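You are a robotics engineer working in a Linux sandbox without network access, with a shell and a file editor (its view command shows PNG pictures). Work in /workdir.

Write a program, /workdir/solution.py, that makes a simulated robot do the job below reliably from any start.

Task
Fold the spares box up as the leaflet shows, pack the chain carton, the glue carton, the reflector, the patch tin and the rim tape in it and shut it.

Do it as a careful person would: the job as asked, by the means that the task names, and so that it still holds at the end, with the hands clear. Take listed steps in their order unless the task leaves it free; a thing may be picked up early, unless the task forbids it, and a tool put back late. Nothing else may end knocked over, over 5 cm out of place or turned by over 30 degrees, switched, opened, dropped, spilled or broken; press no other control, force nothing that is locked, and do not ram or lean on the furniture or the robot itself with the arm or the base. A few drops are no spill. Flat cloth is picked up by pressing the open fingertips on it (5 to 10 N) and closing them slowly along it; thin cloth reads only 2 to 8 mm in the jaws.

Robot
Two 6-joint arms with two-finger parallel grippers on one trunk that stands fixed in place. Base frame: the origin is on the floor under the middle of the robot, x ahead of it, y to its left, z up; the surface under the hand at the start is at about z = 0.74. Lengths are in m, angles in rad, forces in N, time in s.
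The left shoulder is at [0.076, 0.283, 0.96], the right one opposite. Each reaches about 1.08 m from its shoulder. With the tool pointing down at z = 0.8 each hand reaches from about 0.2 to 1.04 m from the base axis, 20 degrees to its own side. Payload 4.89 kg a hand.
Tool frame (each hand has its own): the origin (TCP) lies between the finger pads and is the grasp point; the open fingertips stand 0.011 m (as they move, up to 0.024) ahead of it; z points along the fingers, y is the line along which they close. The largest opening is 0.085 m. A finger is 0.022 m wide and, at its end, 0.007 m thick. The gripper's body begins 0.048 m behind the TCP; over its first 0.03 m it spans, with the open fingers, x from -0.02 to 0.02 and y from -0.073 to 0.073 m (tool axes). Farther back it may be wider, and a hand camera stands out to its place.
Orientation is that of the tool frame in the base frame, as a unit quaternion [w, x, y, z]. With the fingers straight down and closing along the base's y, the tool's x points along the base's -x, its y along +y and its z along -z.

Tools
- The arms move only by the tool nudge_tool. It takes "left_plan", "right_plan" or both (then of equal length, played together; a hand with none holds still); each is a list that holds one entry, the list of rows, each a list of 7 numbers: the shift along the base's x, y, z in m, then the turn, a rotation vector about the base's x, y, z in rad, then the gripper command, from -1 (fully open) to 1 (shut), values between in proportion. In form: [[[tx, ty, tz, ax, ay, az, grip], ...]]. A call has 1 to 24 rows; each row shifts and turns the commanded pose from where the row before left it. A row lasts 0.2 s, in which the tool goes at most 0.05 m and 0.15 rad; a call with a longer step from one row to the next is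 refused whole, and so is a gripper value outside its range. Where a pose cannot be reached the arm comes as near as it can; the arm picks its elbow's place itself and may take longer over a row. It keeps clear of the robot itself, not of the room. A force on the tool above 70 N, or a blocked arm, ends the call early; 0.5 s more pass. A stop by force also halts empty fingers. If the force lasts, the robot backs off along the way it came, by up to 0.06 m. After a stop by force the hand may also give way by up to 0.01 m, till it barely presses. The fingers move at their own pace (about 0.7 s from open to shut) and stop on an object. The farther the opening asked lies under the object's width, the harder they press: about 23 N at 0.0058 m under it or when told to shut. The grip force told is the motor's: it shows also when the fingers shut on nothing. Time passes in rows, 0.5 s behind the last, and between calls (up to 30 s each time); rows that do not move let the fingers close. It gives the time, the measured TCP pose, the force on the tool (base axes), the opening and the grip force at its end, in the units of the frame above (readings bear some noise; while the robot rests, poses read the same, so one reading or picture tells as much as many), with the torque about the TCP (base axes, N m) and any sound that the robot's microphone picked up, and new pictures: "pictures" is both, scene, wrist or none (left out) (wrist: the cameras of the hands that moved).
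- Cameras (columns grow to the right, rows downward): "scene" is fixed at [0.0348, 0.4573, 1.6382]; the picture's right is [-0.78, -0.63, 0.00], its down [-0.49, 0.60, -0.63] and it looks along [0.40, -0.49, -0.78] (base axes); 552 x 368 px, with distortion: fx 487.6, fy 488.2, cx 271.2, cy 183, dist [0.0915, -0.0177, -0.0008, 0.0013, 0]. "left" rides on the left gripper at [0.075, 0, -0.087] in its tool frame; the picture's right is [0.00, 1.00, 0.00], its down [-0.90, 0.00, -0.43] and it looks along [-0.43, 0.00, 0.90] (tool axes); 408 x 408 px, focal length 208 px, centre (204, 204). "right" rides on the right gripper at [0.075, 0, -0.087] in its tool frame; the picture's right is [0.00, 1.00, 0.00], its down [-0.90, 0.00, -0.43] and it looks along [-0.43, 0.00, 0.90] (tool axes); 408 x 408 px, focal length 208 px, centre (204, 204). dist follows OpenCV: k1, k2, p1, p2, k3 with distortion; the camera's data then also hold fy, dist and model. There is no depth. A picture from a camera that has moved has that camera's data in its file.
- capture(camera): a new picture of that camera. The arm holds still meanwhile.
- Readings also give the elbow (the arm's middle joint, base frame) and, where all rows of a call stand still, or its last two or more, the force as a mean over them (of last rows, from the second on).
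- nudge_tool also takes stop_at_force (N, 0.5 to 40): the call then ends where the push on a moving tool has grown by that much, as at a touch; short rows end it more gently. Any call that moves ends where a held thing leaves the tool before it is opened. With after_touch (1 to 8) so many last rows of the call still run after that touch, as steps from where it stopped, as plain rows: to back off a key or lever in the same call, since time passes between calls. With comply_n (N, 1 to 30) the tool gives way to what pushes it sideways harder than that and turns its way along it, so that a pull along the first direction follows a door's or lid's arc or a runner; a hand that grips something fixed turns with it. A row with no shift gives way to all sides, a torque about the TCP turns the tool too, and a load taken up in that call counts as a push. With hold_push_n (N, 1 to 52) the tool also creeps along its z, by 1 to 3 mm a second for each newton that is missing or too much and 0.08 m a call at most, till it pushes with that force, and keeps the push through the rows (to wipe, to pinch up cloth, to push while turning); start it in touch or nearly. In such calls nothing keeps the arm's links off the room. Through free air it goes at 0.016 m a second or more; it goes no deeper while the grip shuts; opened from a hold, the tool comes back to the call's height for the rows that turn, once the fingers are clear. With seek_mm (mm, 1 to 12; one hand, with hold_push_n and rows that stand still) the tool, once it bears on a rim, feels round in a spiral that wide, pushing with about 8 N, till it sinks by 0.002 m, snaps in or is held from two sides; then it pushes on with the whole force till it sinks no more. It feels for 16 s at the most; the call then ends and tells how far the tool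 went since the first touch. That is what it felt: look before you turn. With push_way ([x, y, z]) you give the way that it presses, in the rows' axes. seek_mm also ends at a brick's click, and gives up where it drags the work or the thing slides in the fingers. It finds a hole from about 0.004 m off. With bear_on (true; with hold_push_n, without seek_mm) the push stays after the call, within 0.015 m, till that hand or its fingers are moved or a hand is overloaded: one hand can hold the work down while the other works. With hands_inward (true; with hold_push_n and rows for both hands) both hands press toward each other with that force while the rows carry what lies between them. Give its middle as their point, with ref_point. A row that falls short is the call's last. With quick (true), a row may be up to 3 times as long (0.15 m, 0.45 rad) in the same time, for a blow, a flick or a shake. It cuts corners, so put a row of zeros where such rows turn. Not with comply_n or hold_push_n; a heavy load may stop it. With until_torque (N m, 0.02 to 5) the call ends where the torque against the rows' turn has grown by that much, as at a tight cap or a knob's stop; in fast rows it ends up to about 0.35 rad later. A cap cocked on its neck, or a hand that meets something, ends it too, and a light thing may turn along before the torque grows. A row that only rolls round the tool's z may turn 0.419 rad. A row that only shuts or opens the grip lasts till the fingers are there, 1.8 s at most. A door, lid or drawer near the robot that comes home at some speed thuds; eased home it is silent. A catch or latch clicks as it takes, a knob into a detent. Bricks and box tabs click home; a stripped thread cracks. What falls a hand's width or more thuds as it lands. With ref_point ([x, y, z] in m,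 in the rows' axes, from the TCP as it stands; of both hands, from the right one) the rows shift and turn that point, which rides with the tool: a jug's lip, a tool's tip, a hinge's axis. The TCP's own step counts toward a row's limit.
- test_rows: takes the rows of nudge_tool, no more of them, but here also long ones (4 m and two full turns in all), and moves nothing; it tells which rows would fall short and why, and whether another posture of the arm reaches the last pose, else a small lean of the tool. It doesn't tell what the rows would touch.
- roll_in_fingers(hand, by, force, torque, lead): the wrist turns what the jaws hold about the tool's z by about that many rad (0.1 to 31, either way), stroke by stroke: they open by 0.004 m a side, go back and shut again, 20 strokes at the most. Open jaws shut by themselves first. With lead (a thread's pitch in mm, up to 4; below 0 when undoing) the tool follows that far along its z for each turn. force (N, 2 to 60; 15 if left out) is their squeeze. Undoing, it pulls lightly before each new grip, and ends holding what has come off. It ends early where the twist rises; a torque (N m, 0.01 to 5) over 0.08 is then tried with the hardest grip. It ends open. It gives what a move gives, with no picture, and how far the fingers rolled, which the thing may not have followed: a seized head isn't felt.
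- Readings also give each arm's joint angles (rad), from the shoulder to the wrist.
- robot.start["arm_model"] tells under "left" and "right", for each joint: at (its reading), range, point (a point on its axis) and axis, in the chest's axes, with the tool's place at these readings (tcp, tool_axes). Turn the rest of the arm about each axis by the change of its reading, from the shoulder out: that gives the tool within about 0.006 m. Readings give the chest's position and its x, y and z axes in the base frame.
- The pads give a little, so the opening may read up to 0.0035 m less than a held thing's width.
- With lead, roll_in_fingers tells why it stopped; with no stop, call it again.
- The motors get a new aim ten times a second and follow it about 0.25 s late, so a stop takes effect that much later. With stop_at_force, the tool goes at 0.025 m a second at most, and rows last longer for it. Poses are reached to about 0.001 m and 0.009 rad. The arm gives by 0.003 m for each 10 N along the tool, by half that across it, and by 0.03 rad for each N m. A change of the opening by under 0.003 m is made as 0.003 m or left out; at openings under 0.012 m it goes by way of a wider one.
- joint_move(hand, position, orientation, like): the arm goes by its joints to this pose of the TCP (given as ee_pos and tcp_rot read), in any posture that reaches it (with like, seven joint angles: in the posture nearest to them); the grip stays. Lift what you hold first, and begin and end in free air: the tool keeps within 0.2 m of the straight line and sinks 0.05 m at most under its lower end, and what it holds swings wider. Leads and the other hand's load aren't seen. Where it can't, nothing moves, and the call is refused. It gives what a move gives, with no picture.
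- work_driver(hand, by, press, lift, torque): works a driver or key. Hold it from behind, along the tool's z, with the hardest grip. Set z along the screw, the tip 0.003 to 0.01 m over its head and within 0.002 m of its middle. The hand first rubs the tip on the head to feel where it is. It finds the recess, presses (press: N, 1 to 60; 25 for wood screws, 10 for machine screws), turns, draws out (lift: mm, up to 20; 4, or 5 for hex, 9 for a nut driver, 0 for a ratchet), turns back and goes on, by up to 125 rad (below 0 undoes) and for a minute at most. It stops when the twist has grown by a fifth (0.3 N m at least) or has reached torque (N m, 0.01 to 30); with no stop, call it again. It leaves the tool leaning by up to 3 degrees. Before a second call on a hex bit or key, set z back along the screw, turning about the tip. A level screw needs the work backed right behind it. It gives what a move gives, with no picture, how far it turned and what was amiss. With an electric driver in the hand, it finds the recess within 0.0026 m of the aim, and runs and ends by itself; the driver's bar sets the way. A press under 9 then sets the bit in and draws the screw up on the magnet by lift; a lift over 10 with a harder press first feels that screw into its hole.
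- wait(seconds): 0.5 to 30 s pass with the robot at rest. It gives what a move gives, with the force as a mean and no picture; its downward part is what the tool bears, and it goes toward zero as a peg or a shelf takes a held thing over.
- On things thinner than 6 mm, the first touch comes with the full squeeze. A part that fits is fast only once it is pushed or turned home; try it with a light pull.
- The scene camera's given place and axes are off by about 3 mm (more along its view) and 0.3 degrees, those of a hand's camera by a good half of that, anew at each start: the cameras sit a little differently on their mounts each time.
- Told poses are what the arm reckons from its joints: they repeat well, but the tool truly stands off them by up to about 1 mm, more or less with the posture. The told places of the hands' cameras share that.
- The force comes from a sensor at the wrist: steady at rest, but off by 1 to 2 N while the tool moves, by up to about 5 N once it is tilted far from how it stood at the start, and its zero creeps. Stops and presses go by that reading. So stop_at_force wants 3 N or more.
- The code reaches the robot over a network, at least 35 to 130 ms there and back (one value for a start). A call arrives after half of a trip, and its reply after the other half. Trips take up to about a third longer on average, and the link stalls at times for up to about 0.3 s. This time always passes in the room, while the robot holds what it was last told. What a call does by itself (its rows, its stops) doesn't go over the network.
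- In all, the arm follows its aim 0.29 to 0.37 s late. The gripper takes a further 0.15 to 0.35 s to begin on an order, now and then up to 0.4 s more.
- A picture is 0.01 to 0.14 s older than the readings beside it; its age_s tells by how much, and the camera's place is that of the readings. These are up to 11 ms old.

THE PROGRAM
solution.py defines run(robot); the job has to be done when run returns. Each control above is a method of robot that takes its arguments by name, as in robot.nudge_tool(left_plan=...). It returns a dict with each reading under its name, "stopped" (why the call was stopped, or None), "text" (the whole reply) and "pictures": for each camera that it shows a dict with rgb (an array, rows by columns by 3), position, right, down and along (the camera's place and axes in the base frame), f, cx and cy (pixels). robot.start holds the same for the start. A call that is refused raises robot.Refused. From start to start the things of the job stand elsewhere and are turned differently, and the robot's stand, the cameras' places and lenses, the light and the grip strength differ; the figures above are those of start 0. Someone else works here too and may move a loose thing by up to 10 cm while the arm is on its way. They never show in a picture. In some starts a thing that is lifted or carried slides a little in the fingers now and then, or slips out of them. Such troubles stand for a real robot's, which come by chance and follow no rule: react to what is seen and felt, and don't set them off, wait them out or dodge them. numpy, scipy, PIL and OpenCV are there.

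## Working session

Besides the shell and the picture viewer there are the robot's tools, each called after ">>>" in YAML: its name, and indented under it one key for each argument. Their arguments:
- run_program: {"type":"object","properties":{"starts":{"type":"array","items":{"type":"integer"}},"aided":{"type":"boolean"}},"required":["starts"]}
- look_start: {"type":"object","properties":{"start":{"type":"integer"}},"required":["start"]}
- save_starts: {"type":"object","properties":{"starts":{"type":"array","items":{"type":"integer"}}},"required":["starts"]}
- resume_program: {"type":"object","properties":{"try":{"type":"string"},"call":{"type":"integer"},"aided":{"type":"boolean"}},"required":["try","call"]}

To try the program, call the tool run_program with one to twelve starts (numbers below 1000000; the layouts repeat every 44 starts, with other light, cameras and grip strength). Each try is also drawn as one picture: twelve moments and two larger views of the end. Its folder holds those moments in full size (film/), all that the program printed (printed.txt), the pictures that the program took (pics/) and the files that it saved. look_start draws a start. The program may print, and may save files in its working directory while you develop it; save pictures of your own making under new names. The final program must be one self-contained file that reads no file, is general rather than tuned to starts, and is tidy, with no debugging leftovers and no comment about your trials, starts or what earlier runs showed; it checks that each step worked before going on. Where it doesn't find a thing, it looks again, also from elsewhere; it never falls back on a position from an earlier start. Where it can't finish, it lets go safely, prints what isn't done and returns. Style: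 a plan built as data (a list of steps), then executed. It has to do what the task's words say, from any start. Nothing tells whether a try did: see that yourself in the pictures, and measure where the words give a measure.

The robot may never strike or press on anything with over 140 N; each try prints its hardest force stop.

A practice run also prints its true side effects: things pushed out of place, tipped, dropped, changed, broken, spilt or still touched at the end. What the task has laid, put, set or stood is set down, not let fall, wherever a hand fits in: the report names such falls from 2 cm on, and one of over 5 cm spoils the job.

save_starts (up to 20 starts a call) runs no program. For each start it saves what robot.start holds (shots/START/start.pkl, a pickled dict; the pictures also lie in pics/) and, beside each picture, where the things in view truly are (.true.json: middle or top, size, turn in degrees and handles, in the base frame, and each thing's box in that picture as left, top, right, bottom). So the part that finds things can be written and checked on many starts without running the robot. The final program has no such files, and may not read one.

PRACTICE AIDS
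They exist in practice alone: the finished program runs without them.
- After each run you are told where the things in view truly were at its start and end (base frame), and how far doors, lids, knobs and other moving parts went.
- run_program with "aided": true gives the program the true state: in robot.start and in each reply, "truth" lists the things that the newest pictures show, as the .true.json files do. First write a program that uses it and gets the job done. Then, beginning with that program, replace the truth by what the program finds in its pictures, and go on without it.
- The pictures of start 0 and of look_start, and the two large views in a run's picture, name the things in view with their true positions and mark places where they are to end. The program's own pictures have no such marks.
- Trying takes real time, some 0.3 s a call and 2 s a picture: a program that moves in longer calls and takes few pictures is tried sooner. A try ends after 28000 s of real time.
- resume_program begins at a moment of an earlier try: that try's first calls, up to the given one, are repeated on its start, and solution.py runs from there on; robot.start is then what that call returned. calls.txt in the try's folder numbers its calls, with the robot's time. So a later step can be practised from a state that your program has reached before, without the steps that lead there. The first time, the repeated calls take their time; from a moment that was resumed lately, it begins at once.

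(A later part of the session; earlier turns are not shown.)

```bash
cd /workdir && cat src/d_fold.py
```

```text
# ---------------------------------------------------------------- folding

def edge_points(*corners):
    """Points along a chain of straight card edges, as spheres without size, in mm."""
    return np.vstack([beads(a, b, 0, 12) for a, b in zip(corners, corners[1:])])


SIDES = np.vstack([edge_points([s * 45, -EAR, 53], [s * SIDE, -EAR, 53], [s * SIDE, EAR, 53],
                               [s * 45, EAR, 53]) for s in (-1, 1)])
TRAY = np.vstack([SIDES, edge_points([-SIDE, -85, 57], [SIDE, -85, 57])])


class Step:
    """One step of the plan, with the ways in which it can be done.

    One hand works while the other, if the step has pins, holds the box down at one of them.
    """
    number, title, pins, card = 0, '', (), SIDES

    @property
    def headroom(self):
        """The height at which fingertips pass over the box at this step."""
        return 110 if self.number < 7 else 160

    def ways(self):
        return [()]

    def spots(self, *way):
        """The spots that the working hand must reach, in their order."""
        raise NotImplementedError

    def helper_spots(self, *way):
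        """Spots for the other hand, and where the working hand is meanwhile."""
        return None

    def allows(self, hand, pin, *way):
        """Whether this hand may work while the other holds there; the arms must not cross."""
        return (pin[1] > FRONT) if hand.name == 'left' else (pin[1] < BACK)

    def suits(self, rig, hand):
        return True

    def do(self, rig, hand, *way):
        raise NotImplementedError


class Crease(namedtuple('Crease', 'name at out width camera')):
    """A panel, the point of its crease where a finger works, and the way it lies out."""

    def spot(self, out, z):
        """An upright finger whose inner side is so far out from the crease."""
        return Spot(np.r_[self.at, z] + self.out * (out + FINGER), -Z, self.camera)

    def at_edge(self, angle):
        """The finger's side against the panel's free edge."""
        c, s = cos_sin(angle)
        return self.spot(self.width * c + CARD / 2 * s, max(2, self.width * s - 13))

    def on_face(self, angle, out=-13):
        """The fingertip on the panel's outer face, so far out from its free edge."""
        c, s = cos_sin(angle)
        radius = self.width + out
        return self.spot(radius * c + CARD / 2 * s, radius * s + CARD / 2 * (1 - c))

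    def outside(self, z):
        return self.spot(self.width + 6, z)

    def catch(self, hand, force, lift):
        """Press a fingertip on the flat panel's cut edge; return give, height and zero force."""
        hand.travel(self.outside(14))
        table = hand.touch(self.outside(-1.5))
        if table is not None and table > 2:
            return None
        z = (0.2 if table is None else table + 0.1) + lift
        hand.move(self.outside(z))
        hand.rig.wait(0.5)
        zero, give = hand.force(), 0.0
        while give < 16:
            hand.move(self.spot(self.width - give, z), step=2)
            missing = force - (hand.force() - zero) @ self.out
            if missing < 1.2:
                return give, z, zero
            give += min(missing / 2.8, 3)
        return None

    def start(self, hand, top):
        """Lift the flat panel by the friction at its edge, so that it stays a little raised."""
        for force, lift in ((17, 0), (20, 0), (20, 0.7), (22, -0.3)):
            hand.other.bear(5 * self.out)
            caught = self.catch(hand, force, lift)
            if caught:
                give, z, zero = caught

                def arc(angle, extra=0):
                    c, s = cos_sin(angle)
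                    return self.spot((self.width + extra) * c - give, z + (self.width + extra) * s)

                slow = np.degrees(np.arange(1, 25) / self.width)
                hand.move(*map(arc, slow))
                engaged = (hand.force() - zero) @ self.out > 5
                log('   lift', round(give, 1), round(z, 1), (hand.force() - zero).round(0))
                hand.move(*map(arc, span(slow[-1], top, 2)))
                if engaged:
                    hand.move(arc(top, 8), arc(top - 15, 12), self.outside(2.5), step=10)
                    return
            look(hand.rig, hand)
        raise Failed(f'the {self.name} does not come off the table')


class FoldUp(Step):
    """Fold a panel so far over that it springs back to upright."""

    def __init__(self, number, name, points, out, width, top, seconds):
        self.number, self.title, self.name = number, f'fold the {name} up', name
        self.points, self.out, self.width = points, out, width
        self.top, self.seconds = top, seconds
        self.pins = list(product((0, -30, 30), (-45, -20, 0, 20, 45)))
        if points[0][1] > BACK:
            self.pins = list(product((0, -25, 25), (180, 205, 230, 250)))
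            self.card = np.vstack([SIDES, edge_points(
                [-WING, 170, 47], [-WING, 318, 47], [WING, 318, 47], [WING, 170, 47])])

    def ways(self):
        return [(Crease(self.name, at, self.out, self.width, sign * self.out),)
                for at in self.points for sign in (1, -1)]

    def spots(self, crease):
        return [crease.outside(0), crease.at_edge(60), crease.on_face(120),
                crease.on_face(self.top), crease.on_face(70, 25)]

    def allows(self, hand, pin, crease):
        """The push on the edge must not turn the box about the pin."""
        return abs(np.cross(np.r_[np.subtract(pin, crease.at), 0], self.out)[2]) <= 65

    def do(self, rig, hand, crease):
        crease.start(hand, 43)
        hand.move(*map(crease.at_edge, span(14, 90, 7)), step=5)
        hand.move(*map(crease.on_face, span(95, self.top, 4.5)))
        rig.wait(self.seconds)
        hand.move(*map(crease.on_face, span(self.top, 72, 8)), crease.on_face(70, 0),
                  crease.on_face(70, 25))
        rig.folds[self.name] = self.top - 55 if self.top < 145 else 90


class FoldEar(Step):
    """Swing an ear in with a leaning finger, low down so that its side wall stays up."""
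    number, pins = 3, list(product((0, -30, 30), (-45, -20, 0, 20, 45, -180, 200, 260)))

    def __init__(self, side, end):
        self.name = f'{side} {end} ear'
        self.title = f'fold the {self.name} in'
        self.corner = np.array([1 if side == 'near' else -1, 1 if end == 'back' else -1, 1])

    def ways(self):
        return [(1,), (-1,)]

    def spot(self, angle, camera, z=9.5):
        normal, along = self.corner * heading(angle), self.corner * heading(angle + 90)
        tip = self.corner * [SIDE, EAR, z] + 46 * along + (FINGER + 2) * normal
        facing = self.corner * heading(np.clip(angle, 10, 160))
        return Spot(tip, -Z - np.interp(angle, [-30, 10], [0, 0.2]) * normal, camera * facing)

    def spots(self, camera):
        return [self.spot(angle, camera) for angle in (-65, -20, 10, 40, 70, 100, 135, 165, 78)]

    def do(self, rig, hand, camera):
        hand.other.bear()
        hand.travel(self.spot(-65, camera))
        hand.move(*(self.spot(angle, camera) for angle in span(-55, 165, 6)), step=8)
        rig.wait(1.5)
        hand.move(*(self.spot(angle, camera) for angle in span(165, 80, 7)),
                  self.spot(78, camera, 30), self.spot(78, camera, 70), step=10)
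        rig.folds[self.name] = 90


class CurlFront(Step):
    """Raise the front wall, with the wall top and the inner wall curled over it."""
    number, title = 4, 'fold the front wall up'
    pins = list(product((0, -30, 30), (0, 20, 45)))
    card = np.vstack([SIDES, edge_points([-SIDE, -40, 55], [SIDE, -40, 55])])

    def ways(self):
        return [(Crease('inner wall', (x, KNEE), -Y, 55, sign * Y),)
                for x in (0, 20, -20) for sign in (-1, 1)]

    @staticmethod
    def on_inner_wall(crease, wall, bend):
        """The fingertip on the inner wall, with the front wall and the roll at these angles."""
        out, z, _ = (WALL * heading(wall) + WALL_TOP * heading(wall + bend / 2)
                     + 33 * heading(wall + bend) + CARD / 2 * heading(wall + bend - 90))
        return crease.spot(out + KNEE - FRONT, z + CARD / 2)

    def spots(self, crease):
        return [crease.outside(0), self.on_inner_wall(crease, 75, 107),
                self.on_inner_wall(crease, 22, 40)]

    def do(self, rig, hand, crease):
        crease.start(hand, 36)
        hand.move(*(crease.spot(out, z) for out, z in (
            (55, 2), (53, 6), (49, 14), (43, 22), (34, 30), (22, 36), (12, 39), (2, 41))), step=3)
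        hand.move(*(self.on_inner_wall(crease, wall, 88 + wall / 4) for wall in span(6, 75, 3)),
                  step=4)
        rig.wait(1)
        hand.move(*(self.on_inner_wall(crease, *angles)
                    for angles in ((60, 85), (45, 65), (30, 50), (22, 40))), step=8)
        rig.folds.update({'front wall': 40, 'wall top': 8, 'inner wall': 43})


class LockFront(Step):
    """Pinch the inner wall down over the ears, and press on the wall top till its tabs click."""
    number, title = 5, 'fold the wall top over and the inner wall down'
    pins, card = CurlFront.pins, CurlFront.card

    def ways(self):
        return list(product((1, -1), (Y, -Y)))

    @staticmethod
    def jaws(side, y, z, lean, gap):
        """Jaws across the wall near one of its ends, the outer finger's tip at y and z."""
        c, s = cos_sin(lean)
        return Spot(np.array([60 * side, y + gap / 2 * c, z + gap / 2 * s]), s * Y - c * Z,
                    side * X, gap)

    def on_wall(self, side, angle, lean, gap):
        c, s = cos_sin(angle)
        return self.jaws(side, FRONT - 45 * c - CARD / 2 * s, 45 * s + CARD / 2 * (1 - c), lean, gap)

    @staticmethod
    def on_top(side, camera, z):
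        return Spot(np.array([-70 * side, -85, z]), 0.47 * side * X - Z, camera)

    def spots(self, side, _):
        return [self.jaws(side, -190, 56, 50, 85), self.jaws(side, -152, 24, 50, 85),
                self.on_wall(side, 88, 60, 85), self.on_wall(side, 88, 0, 44)]

    def helper_spots(self, side, camera):
        return ([self.on_top(side, camera, z) for z in (45, 90)],
                [self.jaws(side, -93.5, 22, 0, 25)])

    def do(self, rig, hand, side, camera):
        hand.travel(self.jaws(side, -190, 56, 50, 85), height=140)
        hand.move(self.jaws(side, -152, 24, 50, 85), step=20)
        hand.move(*(self.on_wall(side, angle, 50 + (angle - 35) / 5.3, 85)
                    for angle in span(35, 88, 6)), step=8)
        for gap in (66, 46):
            hand.move(self.on_wall(side, 88, 60, gap), step=4)
        hand.move(*(self.on_wall(side, 88, lean, 44) for lean in span(50, 0, 10)))
        for gap, z in ((33, 36), (23, 27), (13, 22)):
            hand.move(self.jaws(side, -93.5, z, 0, gap), step=4)
        hand.move(self.jaws(side, -90.9, 21, 0, 5))
        rig.wait(0.5)
        note(rig, f'pinch {hand.opening():.1f}', hand, hand.other)
        if not 6 < hand.opening() < 13:
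            raise Failed('the inner wall is not folded down')
        hand.other.travel(self.on_top(side, camera, 72), height=90)
        rig.clicks = 0
        for depth, gap in ((46, 13), (44, 20), (43, 25)):
            hand.other.move(self.on_top(side, camera, depth), step=2)
            hand.grip(gap)
            note(rig, f'press {depth}', hand.other, hand)
            if rig.clicks >= 2:
                break
            hand.grip(5)
        hand.grip(25)
        hand.other.rise()
        hand.rise()
        if rig.clicks < 2:
            raise Failed('the tabs did not click into their slots')
        rig.folds.update({'front wall': 90, 'wall top': 86, 'inner wall': 93})


class RaiseBack(Step):
    """Raise the lid's end, take it by the flap and swing the back wall upright with it.

    The lid's weight pulls the wall down again until the box is shut.
    """
    number, title = 7, 'fold the back wall up'
    pins = list(product((0, -30, 30), (-20, 0, 20)))
    card = np.vstack([TRAY, edge_points([-SIDE, 80, 110], [SIDE, 80, 110], [SIDE, 70, 170],
                                        [-SIDE, 70, 170], [-SIDE, 50, 260], [SIDE, 50, 260])])

    def ways(self):
        return [(Crease('lid', (0, BACK + WALL), Y, LID + 44.8, sign * Y), camera)
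                for sign in (1, -1) for camera in (X, -X)]

    @staticmethod
    def jaws(y, z, camera, gap):
        """Jaws that lean over the lid's end, the lower finger's tip at y and z."""
        c, s = cos_sin(42)
        return Spot(np.array([0, y - gap / 2 * s, z + gap / 2 * c]), -c * Y - s * Z, camera, gap)

    @staticmethod
    def on_flap(wall, camera, gap=0):
        lid = wall + 10
        flap = lid + np.interp(wall, [0, 90], [32, 0])
        y, z, _ = WALL * heading(wall) + (LID - wall / 60) * heading(lid) + 22 * heading(flap)
        c, s = cos_sin(flap)
        return Spot(np.array([0, BACK + y, CARD / 2 + z]), -c * Y - s * Z, camera, gap)

    def spots(self, crease, camera):
        return [crease.outside(0), crease.at_edge(42), self.jaws(380, 12, camera, 60),
                *(self.on_flap(wall, camera) for wall in (0, 30, 60, 90)),
                self.jaws(380, 40, camera, 60)]

    def do(self, rig, hand, crease, camera):
        crease.start(hand, 42)
        hand.travel(self.jaws(380, 12, camera, 60))
        hand.move(self.jaws(338, 12, camera, 60), self.on_flap(0, camera, 60), step=8)
        if not 1.5 < hand.grip(0) < 6:
            raise Failed('the flap is not between the fingers')
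        hand.move(*(self.on_flap(wall, camera) for wall in span(2, 90, 3)), step=15)
        rig.wait(2)
        ang(rig, 'top', hand)
        hand.move(*(self.on_flap(wall, camera) for wall in span(90, 6, 3)), step=15)
        hand.grip(60)
        hand.move(self.jaws(390, 45, camera, 60), step=15)
        ang(rig, 'off', hand)
        rig.folds.update({'back wall': 10, 'lid': 8, 'flap': 15})
        rig.headroom = 160


class LiftLid(Step):
    """Swing the lid up by a wing and back, so that it stays high enough to get under it."""
    number, title = 8.5, 'lift the lid'

    def ways(self):
        return list(product((WING, -WING), (1, -1)))

    @staticmethod
    def on_wing(x, camera, angle, gap=0, height=22):
        y, z, _ = WALL * heading(0.85 * angle) + 90 * heading(angle) + height * heading(angle + 90)
        c, s = cos_sin(angle - 42)
        return Spot(np.array([x, BACK + y, CARD / 2 + z]), s * Y - c * Z, camera * (c * Y + s * Z), gap)

    def spots(self, *way):
        return [self.on_wing(*way, 0, 30, 70), *(self.on_wing(*way, angle) for angle in (0, 45, 88)),
                self.on_wing(*way, 22, 30, 70)]

    def do(self, rig, hand, *way):
        look(rig, hand)
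        hand.travel(self.on_wing(*way, 0, 30, 70))
        hand.move(self.on_wing(*way, 0, 30), step=10)
        if not 1.5 < hand.grip(0) < 6:
            raise Failed('the wing is not between the fingers')
        ang(rig, 'grip', hand)
        hand.move(*(self.on_wing(*way, angle) for angle in span(3, 88, 4)), step=12)
        rig.wait(2)
        ang(rig, 'top', hand)
        hand.move(*(self.on_wing(*way, angle) for angle in span(88, 22, 4)), step=12)
        hand.grip(30)
        hand.move(self.on_wing(*way, 22, 30, 70), step=15)
        ang(rig, 'off', hand)
        rig.folds.update({'back wall': 11, 'lid': 9})


class ShutLid(Step):
    """Swing the lid over with one hand while the other steers the flap in behind the front."""
    number, title = 9, 'shut the lid'

    def ways(self):
        return [(x, -1.2 * x, camera) for x in (-45, 45) for camera in (X, -X)]

    @staticmethod
    def on_lid(x, wall, lid):
        """A leaning finger on the lid's outer face, at these angles of the two creases."""
        y, z, _ = (WALL * heading(wall) + 150 * heading(wall + lid)
                   + CARD / 2 * heading(wall + lid - 90))
        c, s = cos_sin(np.interp(wall + lid, [20, 60, 90, 180], [55, 45, 35, 15]))
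        return Spot(np.array([x, BACK + y + FINGER * c, CARD / 2 + z - FINGER * s]),
                    -s * Y - c * Z, -Y)

    def behind(self, x, y):
        return self.on_lid(x, 17, 0)._replace(tip=np.array([x, y, 12.0]))

    @staticmethod
    def at_flap(x, y, camera):
        return Spot(np.array([x, y, np.interp(y, [-105, -82], [77, 67])]), 1.4 * Y - Z, camera)

    def spots(self, x, *_):
        return [self.behind(x, 350)] + [
            self.on_lid(x, *angles) for angles in ((17, 0), (55, 5), (90, 8), (90, 50), (90, 90))]

    def helper_spots(self, x, guide, camera):
        return ([self.at_flap(guide, y, camera) for y in (-150, -80)],
                [self.on_lid(x, 90, lid) for lid in (72, 80)])

    def do(self, rig, hand, x, guide, camera):
        hand.other.travel(self.at_flap(guide, -150, camera))
        look(rig, hand)
        hand.travel(self.behind(x, 350))
        hand.move(self.behind(x, 310), self.on_lid(x, 17, 0), step=8)
        ang(rig, 'under', hand)
        hand.move(*(self.on_lid(x, 0.92 * angle, 0.08 * angle) for angle in span(20, 97, 4)),
                  *(self.on_lid(x, 90, lid) for lid in span(10, 30, 4)), step=12)
        g = [hand.move(*(self.on_lid(x, 90, lid) for lid in span(33, 72, 4)), step=5, guard=8)]
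        ang(rig, 'lid72', hand)
        hand.other.move(self.at_flap(guide, -110, camera))
        hand.other.move(*(self.at_flap(guide, y, camera) for y in (-105, -92, -80)), step=4)
        ang(rig, 'guided', hand.other)
        g += [hand.move(self.on_lid(x, 90, 78), step=3, guard=8)]
        hand.other.move(self.at_flap(guide, -150, camera))
        g += [hand.move(self.on_lid(x, 90, 86), self.on_lid(x, 90, 91), step=3, guard=10)]
        rig.wait(5)
        ang(rig, f'lid91 {g}', hand)
        hand.move(self.on_lid(x, 90, 86), step=2)
        rig.folds.update({'back wall': 90, 'lid': 90})
        rig.park()
        look(rig, hand)
```

```bash
cd /workdir && cat src/e_pack0.py src/f_plan.py src/z_dev.py; cat fake.py fk.sh data.py
```

```text
Spare = namedtuple('Spare', 'name size place camera')
SPARES = [Spare('glue carton', (86, 26, 20), (-43, 7), X), Spare('reflector', (64, 36, 18), (-42, -42), -Y),
          Spare('rim tape', (50, 50, 17), (-38, 52), -Y), Spare('chain carton', (90, 46, 22), (40, -28), -Y),
          Spare('patch tin', (52, 52, 19), (38, 51), -Y)]
class Pack(Step):
    def __init__(self, spare): self.spare, self.title, self.number = spare, f'pack the {spare.name}', 7.5 + SPARES.index(spare) / 100
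    def ways(self): return [(self.spare.camera,), (-self.spare.camera,)]
    def spots(self, camera): return [upright(*self.spare.place, z, camera, self.spare.size[1]) for z in (7, 160)]
    def suits(self, rig, hand):
        spots = [upright(x, y, 60, unit(rig.room.board.to_local(hand.arm.base) * [1, 1, 0])) for x in (-50, 50) for y in (-110, 110)]
        return hand.arm.shape(*poses_for(spots, rig.room.board), 0)[1].min() > 0
    def do(self, rig, hand, camera):
        spare = self.spare; w = spare.size[1]
        go_looking(rig, hand, rig.box.to_local(rig.room.board.origin)); T = truth_of(rig, hand.name); keep(rig, hand, T)
        t = T[spare.name]; c = rig.box.to_local(t['centre']); x = heading(t['yaw']) @ rig.box.axes
        if x @ (rig.box.to_local(hand.arm.base) - c) < 0: x = -x
        hand.travel(upright(c[0], c[1], 90, x, w + 18)); T = truth_of(rig, hand.name); keep(rig, hand, T)
        c = rig.box.to_local(T[spare.name]['centre'])
        hand.move(upright(c[0], c[1], 14, x, w + 18)); g = hand.grip(w - 7)
        hand.travel(upright(*spare.place, 110, camera, w - 7), height=110); T = truth_of(rig, hand.name); keep(rig, hand, T)
        if 'spares box' in T: rig.box = frame_from(T)
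        hand.move(upright(*spare.place, 16, camera, w - 7)); z = hand.touch(upright(*spare.place, 3, camera, w - 7), step=2)
        log('  set', spare.name, round(g, 1), round(hand.opening(), 1), z and round(z, 1))
        hand.grip(w + 7); hand.rise(110)


# ---------------------------------------------------------------- who does what, and where

Setup = namedtuple('Setup', 'spare hand way pin')


@lru_cache
def pin_spots(step):
    """The leaning fingers that can hold the box for a step without touching its card."""
    spots = [Spot(np.array([x, y, 9.0]), -0.8 * heading(lean) - Z, -heading(lean))
             for (x, y), lean in product(step.pins, range(0, 360, 30))]
    box = Frame(0, 0, 0)
    card = np.c_[box.to_base(step.card[:, :3]), step.card[:, 3]]
    free = clearance(grippers(*poses_for(spots, box), 0), card) > 4
    return [spot for spot, is_free in zip(spots, free) if is_free]


def setups(rig, step, box, pins=None):
    """The ways to do a step with the box in that place, each with its mm to spare."""
    for hand in (rig.right, rig.left):
        candidates = pin_spots(step) if step.pins and pins is None else (pins or {}).get(hand.other)
        holder = None
        for way in step.ways() if step.suits(rig, hand) else ():
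            spots = step.spots(*way)
            spots += [raised(spots[end], step.headroom) for end in (0, -1)]
            arm, spare = hand.fits(spots, box)
            spare, helping = spare.min(), step.helper_spots(*way)
            if spare < 0 or not hand.arm.rolls_freely(*poses_for(spots[:-2], box)):
                continue
            if helping:
                helper, room = hand.other.fits(helping[0], box)
                meanwhile = hand.fits(helping[1], box)[0]
                spare = min(spare, room.min(), clearance(helper, meanwhile).min() - Hand.APART)
            if spare > 0 and not step.pins:
                yield Setup(spare, hand, way, None)
            elif spare > 0 and candidates:
                holder = holder or [hand.other.fits([raised(pin, z) for pin in candidates], box)
                                    for z in (9, step.headroom)]
                (down, room), (up, room_up) = holder
                usable = [i for i, pin in enumerate(candidates)
                          if min(room[i], room_up[i]) > 0 and step.allows(hand, pin.tip[:2], *way)]
                if not usable:
                    continue
                room = np.minimum(room[usable], clearance(down[usable], arm) - Hand.APART)
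                if helping:
                    room = np.minimum(room, clearance(up[usable], meanwhile) - Hand.APART)
                if room.max() > 0:
                    yield Setup(min(spare, room.max()), hand, way, candidates[usable[room.argmax()]])


def best_setup(rig, step):
    """The roomiest way to do a step now; a hand that already holds the box stays if it can."""
    held = {hand: [hand.pin] for hand in rig.hands if hand.pin is not None and step.pins and any(
        np.allclose(np.r_[hand.pin.tip, hand.pin.along], np.r_[pin.tip, pin.along])
        for pin in pin_spots(step))}
    options = [setup for setup in setups(rig, step, rig.box, held) if setup.spare > 4]
    return max(options or setups(rig, step, rig.box), key=lambda setup: min(setup.spare, 25),
               default=None)


def hold(rig, hand, pin):
    """Pin the box to the table; the other hand looks on in case the box has moved."""
    rig.park()
    for _ in range(3):
        hand.travel(raised(pin, rig.headroom))
        seen = rig.box
        if look(rig, hand.other).distance(seen) > 8:
            return False
        hand.move(raised(pin, 75))
        height = hand.touch(raised(pin, 0), guard=5, step=3)
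        if height is not None and height < 16:
            rig.wait(0.5)
            hand.pin, hand.unloaded = pin, hand.force()
            hand.bear()
            hand.bear()
            return look(rig, hand.other, stay=True).distance(seen) < 8
    raise Failed('the box cannot be held down')


def side_grips(rig):
    """Grips on the top of a side wall that stands."""
    return [upright(sign * (SIDE + 1.5), 0, 32, camera, 30)
            for name, sign in (('near side', 1), ('far side', -1)) for camera in (Y, -Y)
            if rig.folds.get(name, 0) > 80]


def choose_place(rig, steps):
    """A place near by where as many as may be of the next steps can be done, and a grip."""
    moves = sorted(product(span(-90, 75, 15), span(-175, 200, 25), span(-40, 40, 8)),
                   key=lambda move: np.hypot(move[0], 0.6 * move[1]) + 1.5 * abs(move[2]))
    outline = footprint(rig.folds)
    back = rig.room.leaflet.axes[:, 1]
    order, best = list(steps), (0, None)

    def room_at(box):
        return rig.room.clearance(np.c_[box.to_base(outline), np.zeros(len(outline))])

    def possible(step, box):
        return any(setup.spare > 4 for setup in setups(rig, step, box))

    for move in moves:
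        box = rig.box.shifted(*move)
        inward = 1000 * (box.to_base([[0, 0, 0], [0, 230, 0]]) - rig.first_box.origin) @ back
        if inward[0] < -65 or inward[1] < -95 or room_at(box) < 6 or min(
                room_at(rig.box.toward(box, t)) for t in (0.3, 0.6)) < min(4, room_at(rig.box)):
            continue
        lacking = next((step for step in order if not possible(step, box)), None)
        if lacking:
            order.sort(key=lambda step: step is not lacking)
            if steps.index(lacking) <= best[0]:
                continue
        count = next((i for i, step in enumerate(steps) if lacking and not possible(step, box)),
                     len(steps))
        grips = [(min(hand.fits([grip, raised(grip, 110)], place)[1].min()
                      for place in (rig.box, box)), hand, grip)
                 for hand in rig.hands for grip in side_grips(rig)]
        spare, hand, grip = max(grips, key=lambda option: option[0], default=(0, None, None))
        if count > best[0] and spare > 0:
            best = count, (box, hand, grip)
            if not lacking:
                break
    if not best[1]:
        raise Failed('there is no room for the hands at the box')
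    return best[1]


def slide(rig, box, hand, grip):
    """Take the box by a side wall and slide it to a new place."""
    rig.park()
    seen = rig.box
    if look(rig, hand).distance(seen) > 8:
        return
    hand.travel(raised(grip, 70))
    if not hand.move(grip, step=5, guard=6) and 1.5 < hand.grip(0) < 6:
        poses = [poses_for([grip._replace(gap=0)], rig.box.toward(box, t))
                 for t in np.linspace(0, 1, 12)]
        hand.follow(*map(np.concatenate, zip(*poses)), step=8)
        rig.box = box
    hand.grip(30)
    look(rig, hand)


def prepare(rig, todo):
    """Get the box and the holding hand ready for the next step; return it and its setup."""
    for _ in range(8):
        for step in todo:
            setup = step.number == todo[0].number and best_setup(rig, step)
            if setup:
                break
        else:
            stage = [step for step in todo if (step.number < 7) == (todo[0].number < 7)]
            slide(rig, *choose_place(rig, stage))
            continue
        holder = setup.hand.other
        if setup.pin is None:
            (rig if holder.pin else holder).park()
            return step, setup
        if setup.pin is holder.pin or hold(rig, holder, setup.pin):
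            return step, setup
    raise Failed('the box does not stay where it is needed')


# ---------------------------------------------------------------- the job

PLAN = [
    FoldUp(2, 'near side', [(SIDE, y) for y in (0, 35, -35)], X, 53.5, top=163, seconds=8),
    FoldUp(2, 'far side', [(-SIDE, y) for y in (0, 35, -35)], -X, 53.5, top=163, seconds=8),
    FoldEar('far', 'back'),
    FoldEar('far', 'front'),
    FoldEar('near', 'back'),
    FoldEar('near', 'front'),
    CurlFront(),
    LockFront(),
    RaiseBack(),
    *map(Pack, SPARES),
    FoldUp(8, 'far wing', [(-WING, y) for y in (250, 215, 280)], -X, 46, top=160, seconds=4),
    FoldUp(8, 'near wing', [(WING, y) for y in (250, 215, 280)], X, 46, top=160, seconds=4),
    FoldUp(8, 'flap', [(x, BACK + WALL + LID) for x in (0, -35, 35)], Y, 44.8, top=125, seconds=4),
    LiftLid(),
    ShutLid(),
]


def run(robot):
    rig, todo = Rig(robot), list(PLAN)
    try:
        survey(rig)
        while todo:
            step, setup = prepare(rig, todo)
            step.do(rig, setup.hand, *setup.way)
            todo.remove(step)
    except Failed as failure:
        print(f'Stopped: {failure}. Not done:', '; '.join(step.title for step in todo))
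        return
    print('The box is folded, packed and shut.')


# ================================================================ dev overlay
import json, pickle, traceback
_LOG = open('log.txt', 'w'); _KEPT = []
np.set_printoptions(precision=4, suppress=True, linewidth=200)
def log(*a): _LOG.write(' '.join(str(x) for x in a) + '\n'); _LOG.flush()
_seen = {}
def angles(T):
    out = []
    for n, t in T.items():
        if 'now' in t:
            k = ''.join(w[0] for w in n.split())
            if abs(t['now'] - _seen.get(k, 0)) > 1.5: out.append(f"{k}={t['now']:.0f}"); _seen[k] = t['now']
    return ' '.join(out)
def keep(rig, hand, T):
    name = hand.name if hand else 'scene'; pic = _pics[name]
    _KEPT.append(dict(step=_step[0], hand=name, pic=pic, T=T, folds=dict(rig.folds), reading={k: v for k, v in rig.reading.items() if k not in ('pictures', 'truth')}))
def note(rig, tag, *hands):
    T = truth_of(rig, *[h.name for h in hands]); log('  ', tag, 'F', hands[0].force().round(0), angles(T))
    for h in hands: keep(rig, h, T)
_pics = {}; _step = ['']; _calls = [0]
_call = Rig.call
def _logged(self, control, **a):
    r = _call(self, control, **a); _calls[0] += 1
    if control == 'capture': _pics.update(r['pictures'])
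    for l in r['text'].splitlines():
        if l.startswith('heard') or 'out of reach' in l: log('   !', l[:200])
    if r['stopped'] and 'stop_at_force' not in a: log('   ! stop', r['stopped'][:150])
    return r
Rig.call = _logged
_slide = slide
def slide(rig, box, hand, grip):
    log('  slide', hand.name[0], rig.box.to_local(box.origin).round(0)[:2], round(np.degrees(box.place[2] - rig.box.place[2]))); _slide(rig, box, hand, grip)
def brief(setup):
    p = setup.pin
    return f'{setup.hand.name[0]} sp{setup.spare:.0f}' + (f' pin{p.tip[:2].astype(int)}/{np.degrees(np.arctan2(-p.along[1], -p.along[0])):.0f}' if p else '')
_STATES = []
def snap(rig, todo, tag):
    fr = lambda f: f and f.place.tolist()
    _STATES.append(dict(tag=tag, call=_calls[0], todo=[s.title for s in todo], box=fr(rig.box), first=fr(rig.first_box), leaflet=fr(rig.room.leaflet), board=fr(rig.room.board),
        folds={k: float(v) for k, v in rig.folds.items()}, headroom=rig.headroom, model=_MODEL[0], extra=getattr(rig, 'extra', None),
        hands=[dict(gap=h.gap, pin=h.pin and [np.asarray(v).tolist() for v in h.pin], unloaded=None if h.unloaded is None else h.unloaded.tolist(), mount=h.mount.tolist()) for h in rig.hands]))
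def restore(rig, S):
    _calls[0] = S['call']; rig.box, rig.first_box, rig.room.leaflet, rig.room.board = (S[k] and Frame(*S[k]) for k in ('box', 'first', 'leaflet', 'board'))
    rig.folds, rig.headroom = S['folds'], S['headroom']
    for h, d in zip(rig.hands, S['hands']):
        h.gap, h.mount = d['gap'], np.array(d['mount']); h.unloaded = d['unloaded'] and np.array(d['unloaded'])
        h.pin = d['pin'] and Spot(*map(np.array, d['pin'][:3]), d['pin'][3])
    return [s for s in PLAN if s.title in S['todo']]
_MODEL = [None]
def run(robot):
    if 'STATE' in globals(): robot.start.setdefault('arm_model', STATE['model'])
    _MODEL[0] = json.loads(json.dumps(robot.start['arm_model'], default=lambda a: np.asarray(a).tolist()))
    rig = Rig(robot); todo = list(PLAN)
    try:
        if 'STATE' in globals(): todo = restore(rig, STATE)
        else: survey(rig)
        if 'resume' in globals(): todo = resume(rig, todo)
        while todo and todo[0].number <= globals().get('LAST', 99):
            _step[0] = todo[0].title; c0 = _calls[0]; snap(rig, todo, 'pre ' + todo[0].title)
            step, setup = prepare(rig, todo); _step[0] = step.title; snap(rig, todo, 'do ' + step.title)
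            log('>', step.title.replace('fold the ', ''), brief(setup), 'calls', c0, _calls[0])
            step.do(rig, setup.hand, *setup.way); todo.remove(step)
            if not isinstance(step, Pack): note(rig, 'done', setup.hand)
        snap(rig, todo, 'end')
        log('FINISHED', 't', round(rig.reading['time']), 'calls', _calls[0], ' '.join(f'{k}={v:.0f}' for k, v in _seen.items()))
    except Failed as e: log('FAILED', e)
    except Exception: log(traceback.format_exc()[-700:])
    pickle.dump(_KEPT, open('kept.pkl', 'wb')); json.dump(_STATES, open('states.json', 'w'))
def ang(rig, tag, hand):
    T = truth_of(rig, 'scene', hand.name); log('  ', tag, hand.tip().round(0), 'F', hand.force().round(1), [round(T[n]['now']) if n in T else None for n in ('back wall', 'lid', 'lid flap', 'left lid wing', 'right lid wing')])
"""kinematic dry run of solution.py over layouts, checked with the iterative model"""
import traceback, sys, os, time, numpy as np
os.chdir('/workdir/tmp'); sys.path.insert(0,'/workdir')
from vis import start, truth
import kin
from scipy.spatial.transform import Rotation as Rot
GUESS={15:{'spares board':([0.58,0.30],0)},30:{'spares board':([0.55,0.38],0)},18:{'box leaflet':([0.86,-0.12],-90)},40:{'box leaflet':([0.86,-0.2],-90)},19:{'box leaflet':([0.99,0.07],-46)},35:{'box leaflet':([1.0,0.09],-46)}}
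def dry(i):
    G={}; exec(open('/workdir/solution.py').read(),G); L=[]; G['log']=lambda *a:L.append(' '.join(map(str,a))) if 'slide' in a[0] or VERB else None
    S=start(i); T=truth(i); worst=[999,999]
    for n,(c,y) in GUESS.get(i,{}).items(): T.setdefault(n,dict(name=n,centre=c,yaw=y))
    for sp in G['SPARES']: T.setdefault(sp.name,dict(T['spares board'],name=sp.name))
    class R:
        Refused=KeyError
        def __init__(s):
            s.start=dict(S); s.start['truth']=list(T.values()); s.r={k:v for k,v in S.items() if k!='pictures'}
            s.A={h:kin.Arm(S,h) for h in('left','right')}
            s.q={h:s.A[h].q0.copy() for h in s.A}; s.P={h:s.A[h].fk(s.q[h]) for h in s.A}; s.g={h:85 for h in s.A}; s.n=0; s.put()
            s.start.update(s.r)
        def put(s):
            for h in s.A:
                p,M=s.P[h]; x,y,z,w=Rot.from_matrix(M).as_quat(); s.r[h+'_ee_pos']=p; s.r[h+'_tcp_rot']=[w,x,y,z]; s.r[h+'_finger_gap']=s.g[h]/1000
            s.r['text']=''; s.r['stopped']=None; return dict(s.r)
        def wait(s,**k): return s.put()
        def capture(s,**k): return s.put()
        def nudge_tool(s,left_plan=None,right_plan=None,**k):
            h,o=('left','right') if left_plan else ('right','left'); s.n+=1
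            oth=s.A[o].spheres(s.q[o],s.g[o]/1000); rows=(left_plan or right_plan)[0]
            for j,row in enumerate(rows):
                p,M=s.P[h]; s.P[h]=(p+row[:3],Rot.from_rotvec(row[3:6]).as_matrix()@M); s.g[h]=(1-row[6])*42.5
                if j%3 and j<len(rows)-1: continue
                q=s.A[h].ik(*s.P[h],s.q[h])
                if q is None: raise G['Failed'](f'{h} IK q={s.q[h].round(2)}')
                s.q[h]=q; sp=s.A[h].spheres(q,s.g[h]/1000); c=1000*kin.clear(sp,oth); d=rig.room.clearance(np.vstack(sp[1:]))
                if c<worst[0]: worst[0]=c; where[0]=G['_step'][0]+' '+h[0]+' '+'>'.join(f.name for f in traceback.extract_stack() if f.filename=='<string>' and f.name not in('play','follow','_logged','call'))
                if d<worst[1]: worst[1]=d; where[1]=G['_step'][0]
            return s.put()
    where=['','']
    def look(rig,hand,stay=False):
        if not stay: G['go_looking'](rig,hand,(120 if 'back wall' in rig.folds and 'lid' not in rig.folds else 50)*G['Y'])
        return rig.box
    def touch(s,spot,guard=4,step=1):
        z=8.6 if guard==5 else 0 if spot.tip[2]<0 else 7; s.move(G['raised'](spot,z)); return z
    def catch(c,hand,force,lift):
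        hand.travel(c.outside(0)); hand.move(c.spot(c.width-5,0)); return 3,0,-20*c.out
    H=G['Hand']; grip0=H.grip
    def grip(s,gap): grip0(s,gap); s.rig.clicks=2; return max(gap,3)
    G['look']=look; H.touch=touch; H.force=lambda s:np.zeros(3); G['Crease'].catch=catch; G['note']=G['keep']=G['ang']=lambda *a:None; H.grip=grip; H.bear=lambda *a:None
    G['truth_of']=lambda *a:{k:v for k,v in T.items() if not k.startswith('spares box')}
    H.opening=lambda s:max(9,1000*float(s.read('finger_gap')))
    r=R(); rig=G['Rig'](r); todo=list(G['PLAN']); t0=time.time(); roles=''; tight=99
    try:
        G['survey'](rig)
        while todo:
            G['_step'][0]='pre '+todo[0].title; k=len(L); step,setup=G['prepare'](rig,todo); G['_step'][0]=step.title; roles+='|'*(len(L)>k)+setup.hand.name[0]; tight=min(tight,setup.spare)
            if VERB: L.append(step.title+' '+G['brief'](setup))
            step.do(rig,setup.hand,*setup.way); todo.remove(step)
    except G['Failed'] as e: L.append(f"FAIL {G['_step'][0]}: {e}")
    return f"{i} {roles} n{r.n} {time.time()-t0:.0f}s sp{tight:.0f} arm {worst[0]:.0f}{'@'+where[0] if worst[0]<8 else ''} room {worst[1]:.0f}{'@'+where[1] if worst[1]<2 else ''} "+('\n' if VERB else ';').join(L).replace('  slide ','').replace('.]',']').replace('. ',' ')
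VERB='-v' in sys.argv
if __name__=='__main__':
    from multiprocessing import Pool
    ids=[int(a) for a in sys.argv[1:] if a!='-v'] or range(44)
    with Pool(os.cpu_count()) as p:
        for l in p.imap(dry,ids): print(l,flush=True)
OMP_NUM_THREADS=1 python3 fake.py $@ | sed 's/fold the //g; s/the \(left\|right\) hand/\1/g; s/  */ /g' | cut -c1-220
"""kept pictures with true box frame and true folds"""
import pickle, glob, os, sys, numpy as np, cv2
sys.path.insert(0,'/workdir'); os.chdir('/workdir/tmp')
np.set_printoptions(precision=2, suppress=True, linewidth=200)
def program():
    G={}; exec(open('/workdir/solution.py').read(),G); np.set_printoptions(precision=2); return G
def myname(n): return n.replace('left','far').replace('right','near').replace('lid wing','wing').replace('lid flap','flap')
def kept(run,G):
    K=pickle.load(open(f'/workdir/runs/{run}/kept.pkl','rb')); true={}; box=None
    for k in K:
        T=k['T']; true.update({myname(n):t['now'] for n,t in T.items() if 'now' in t}); k['true']=dict(true); k['run']=run
        k['fresh']='spares box' in T
        if k['fresh']: box=G['frame_from'](T)
        k['box']=box
    return K
def sheet(tiles,n,f='/workdir/tmp/a.png'):
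    h=max(t.shape[0] for t in tiles); w=max(t.shape[1] for t in tiles)
    tiles=[np.pad(t,((0,h-t.shape[0]),(0,w-t.shape[1]),(0,0))) for t in tiles]; tiles+=[0*tiles[0]]*(-len(tiles)%n)
    cv2.imwrite(f,np.vstack([np.hstack(tiles[k:k+n]) for k in range(0,len(tiles),n)])[...,::-1])
_M={}
def view_of(G,k,mounts=None):
    import json
    if k['run'] not in _M: _M[k['run']]=json.load(open(f"/workdir/runs/{k['run']}/states.json"))[0]['model']
    class R: start=dict(k['reading'],arm_model=_M[k['run']])
    R.start.setdefault('chest position',[0,0,0.96]); rig=G['Rig'](R)
    if mounts: rig.mounts=mounts
    return G['View'](rig,k['hand'],k['pic'])
def draw(G,v,rgb,shape,frame,col=(0,255,0),im=None):
    if im is None:
        im=np.uint8(np.nan_to_num(np.exp(v.logs)-6,nan=0).clip(0,255)); im[np.isnan(v.logs[...,0])]=rgb[np.isnan(v.logs[...,0])]//2+np.uint8([0,0,70])
    sh,out,_=G['outline'](shape,frame.to_local(v.eye),6)
    for u,w in v.project(frame.to_base(sh@G['corners_of'](shape))).round().astype(int):
        if 0<=u<im.shape[1] and 0<=w<im.shape[0]: im[w,u]=col
    return im
```

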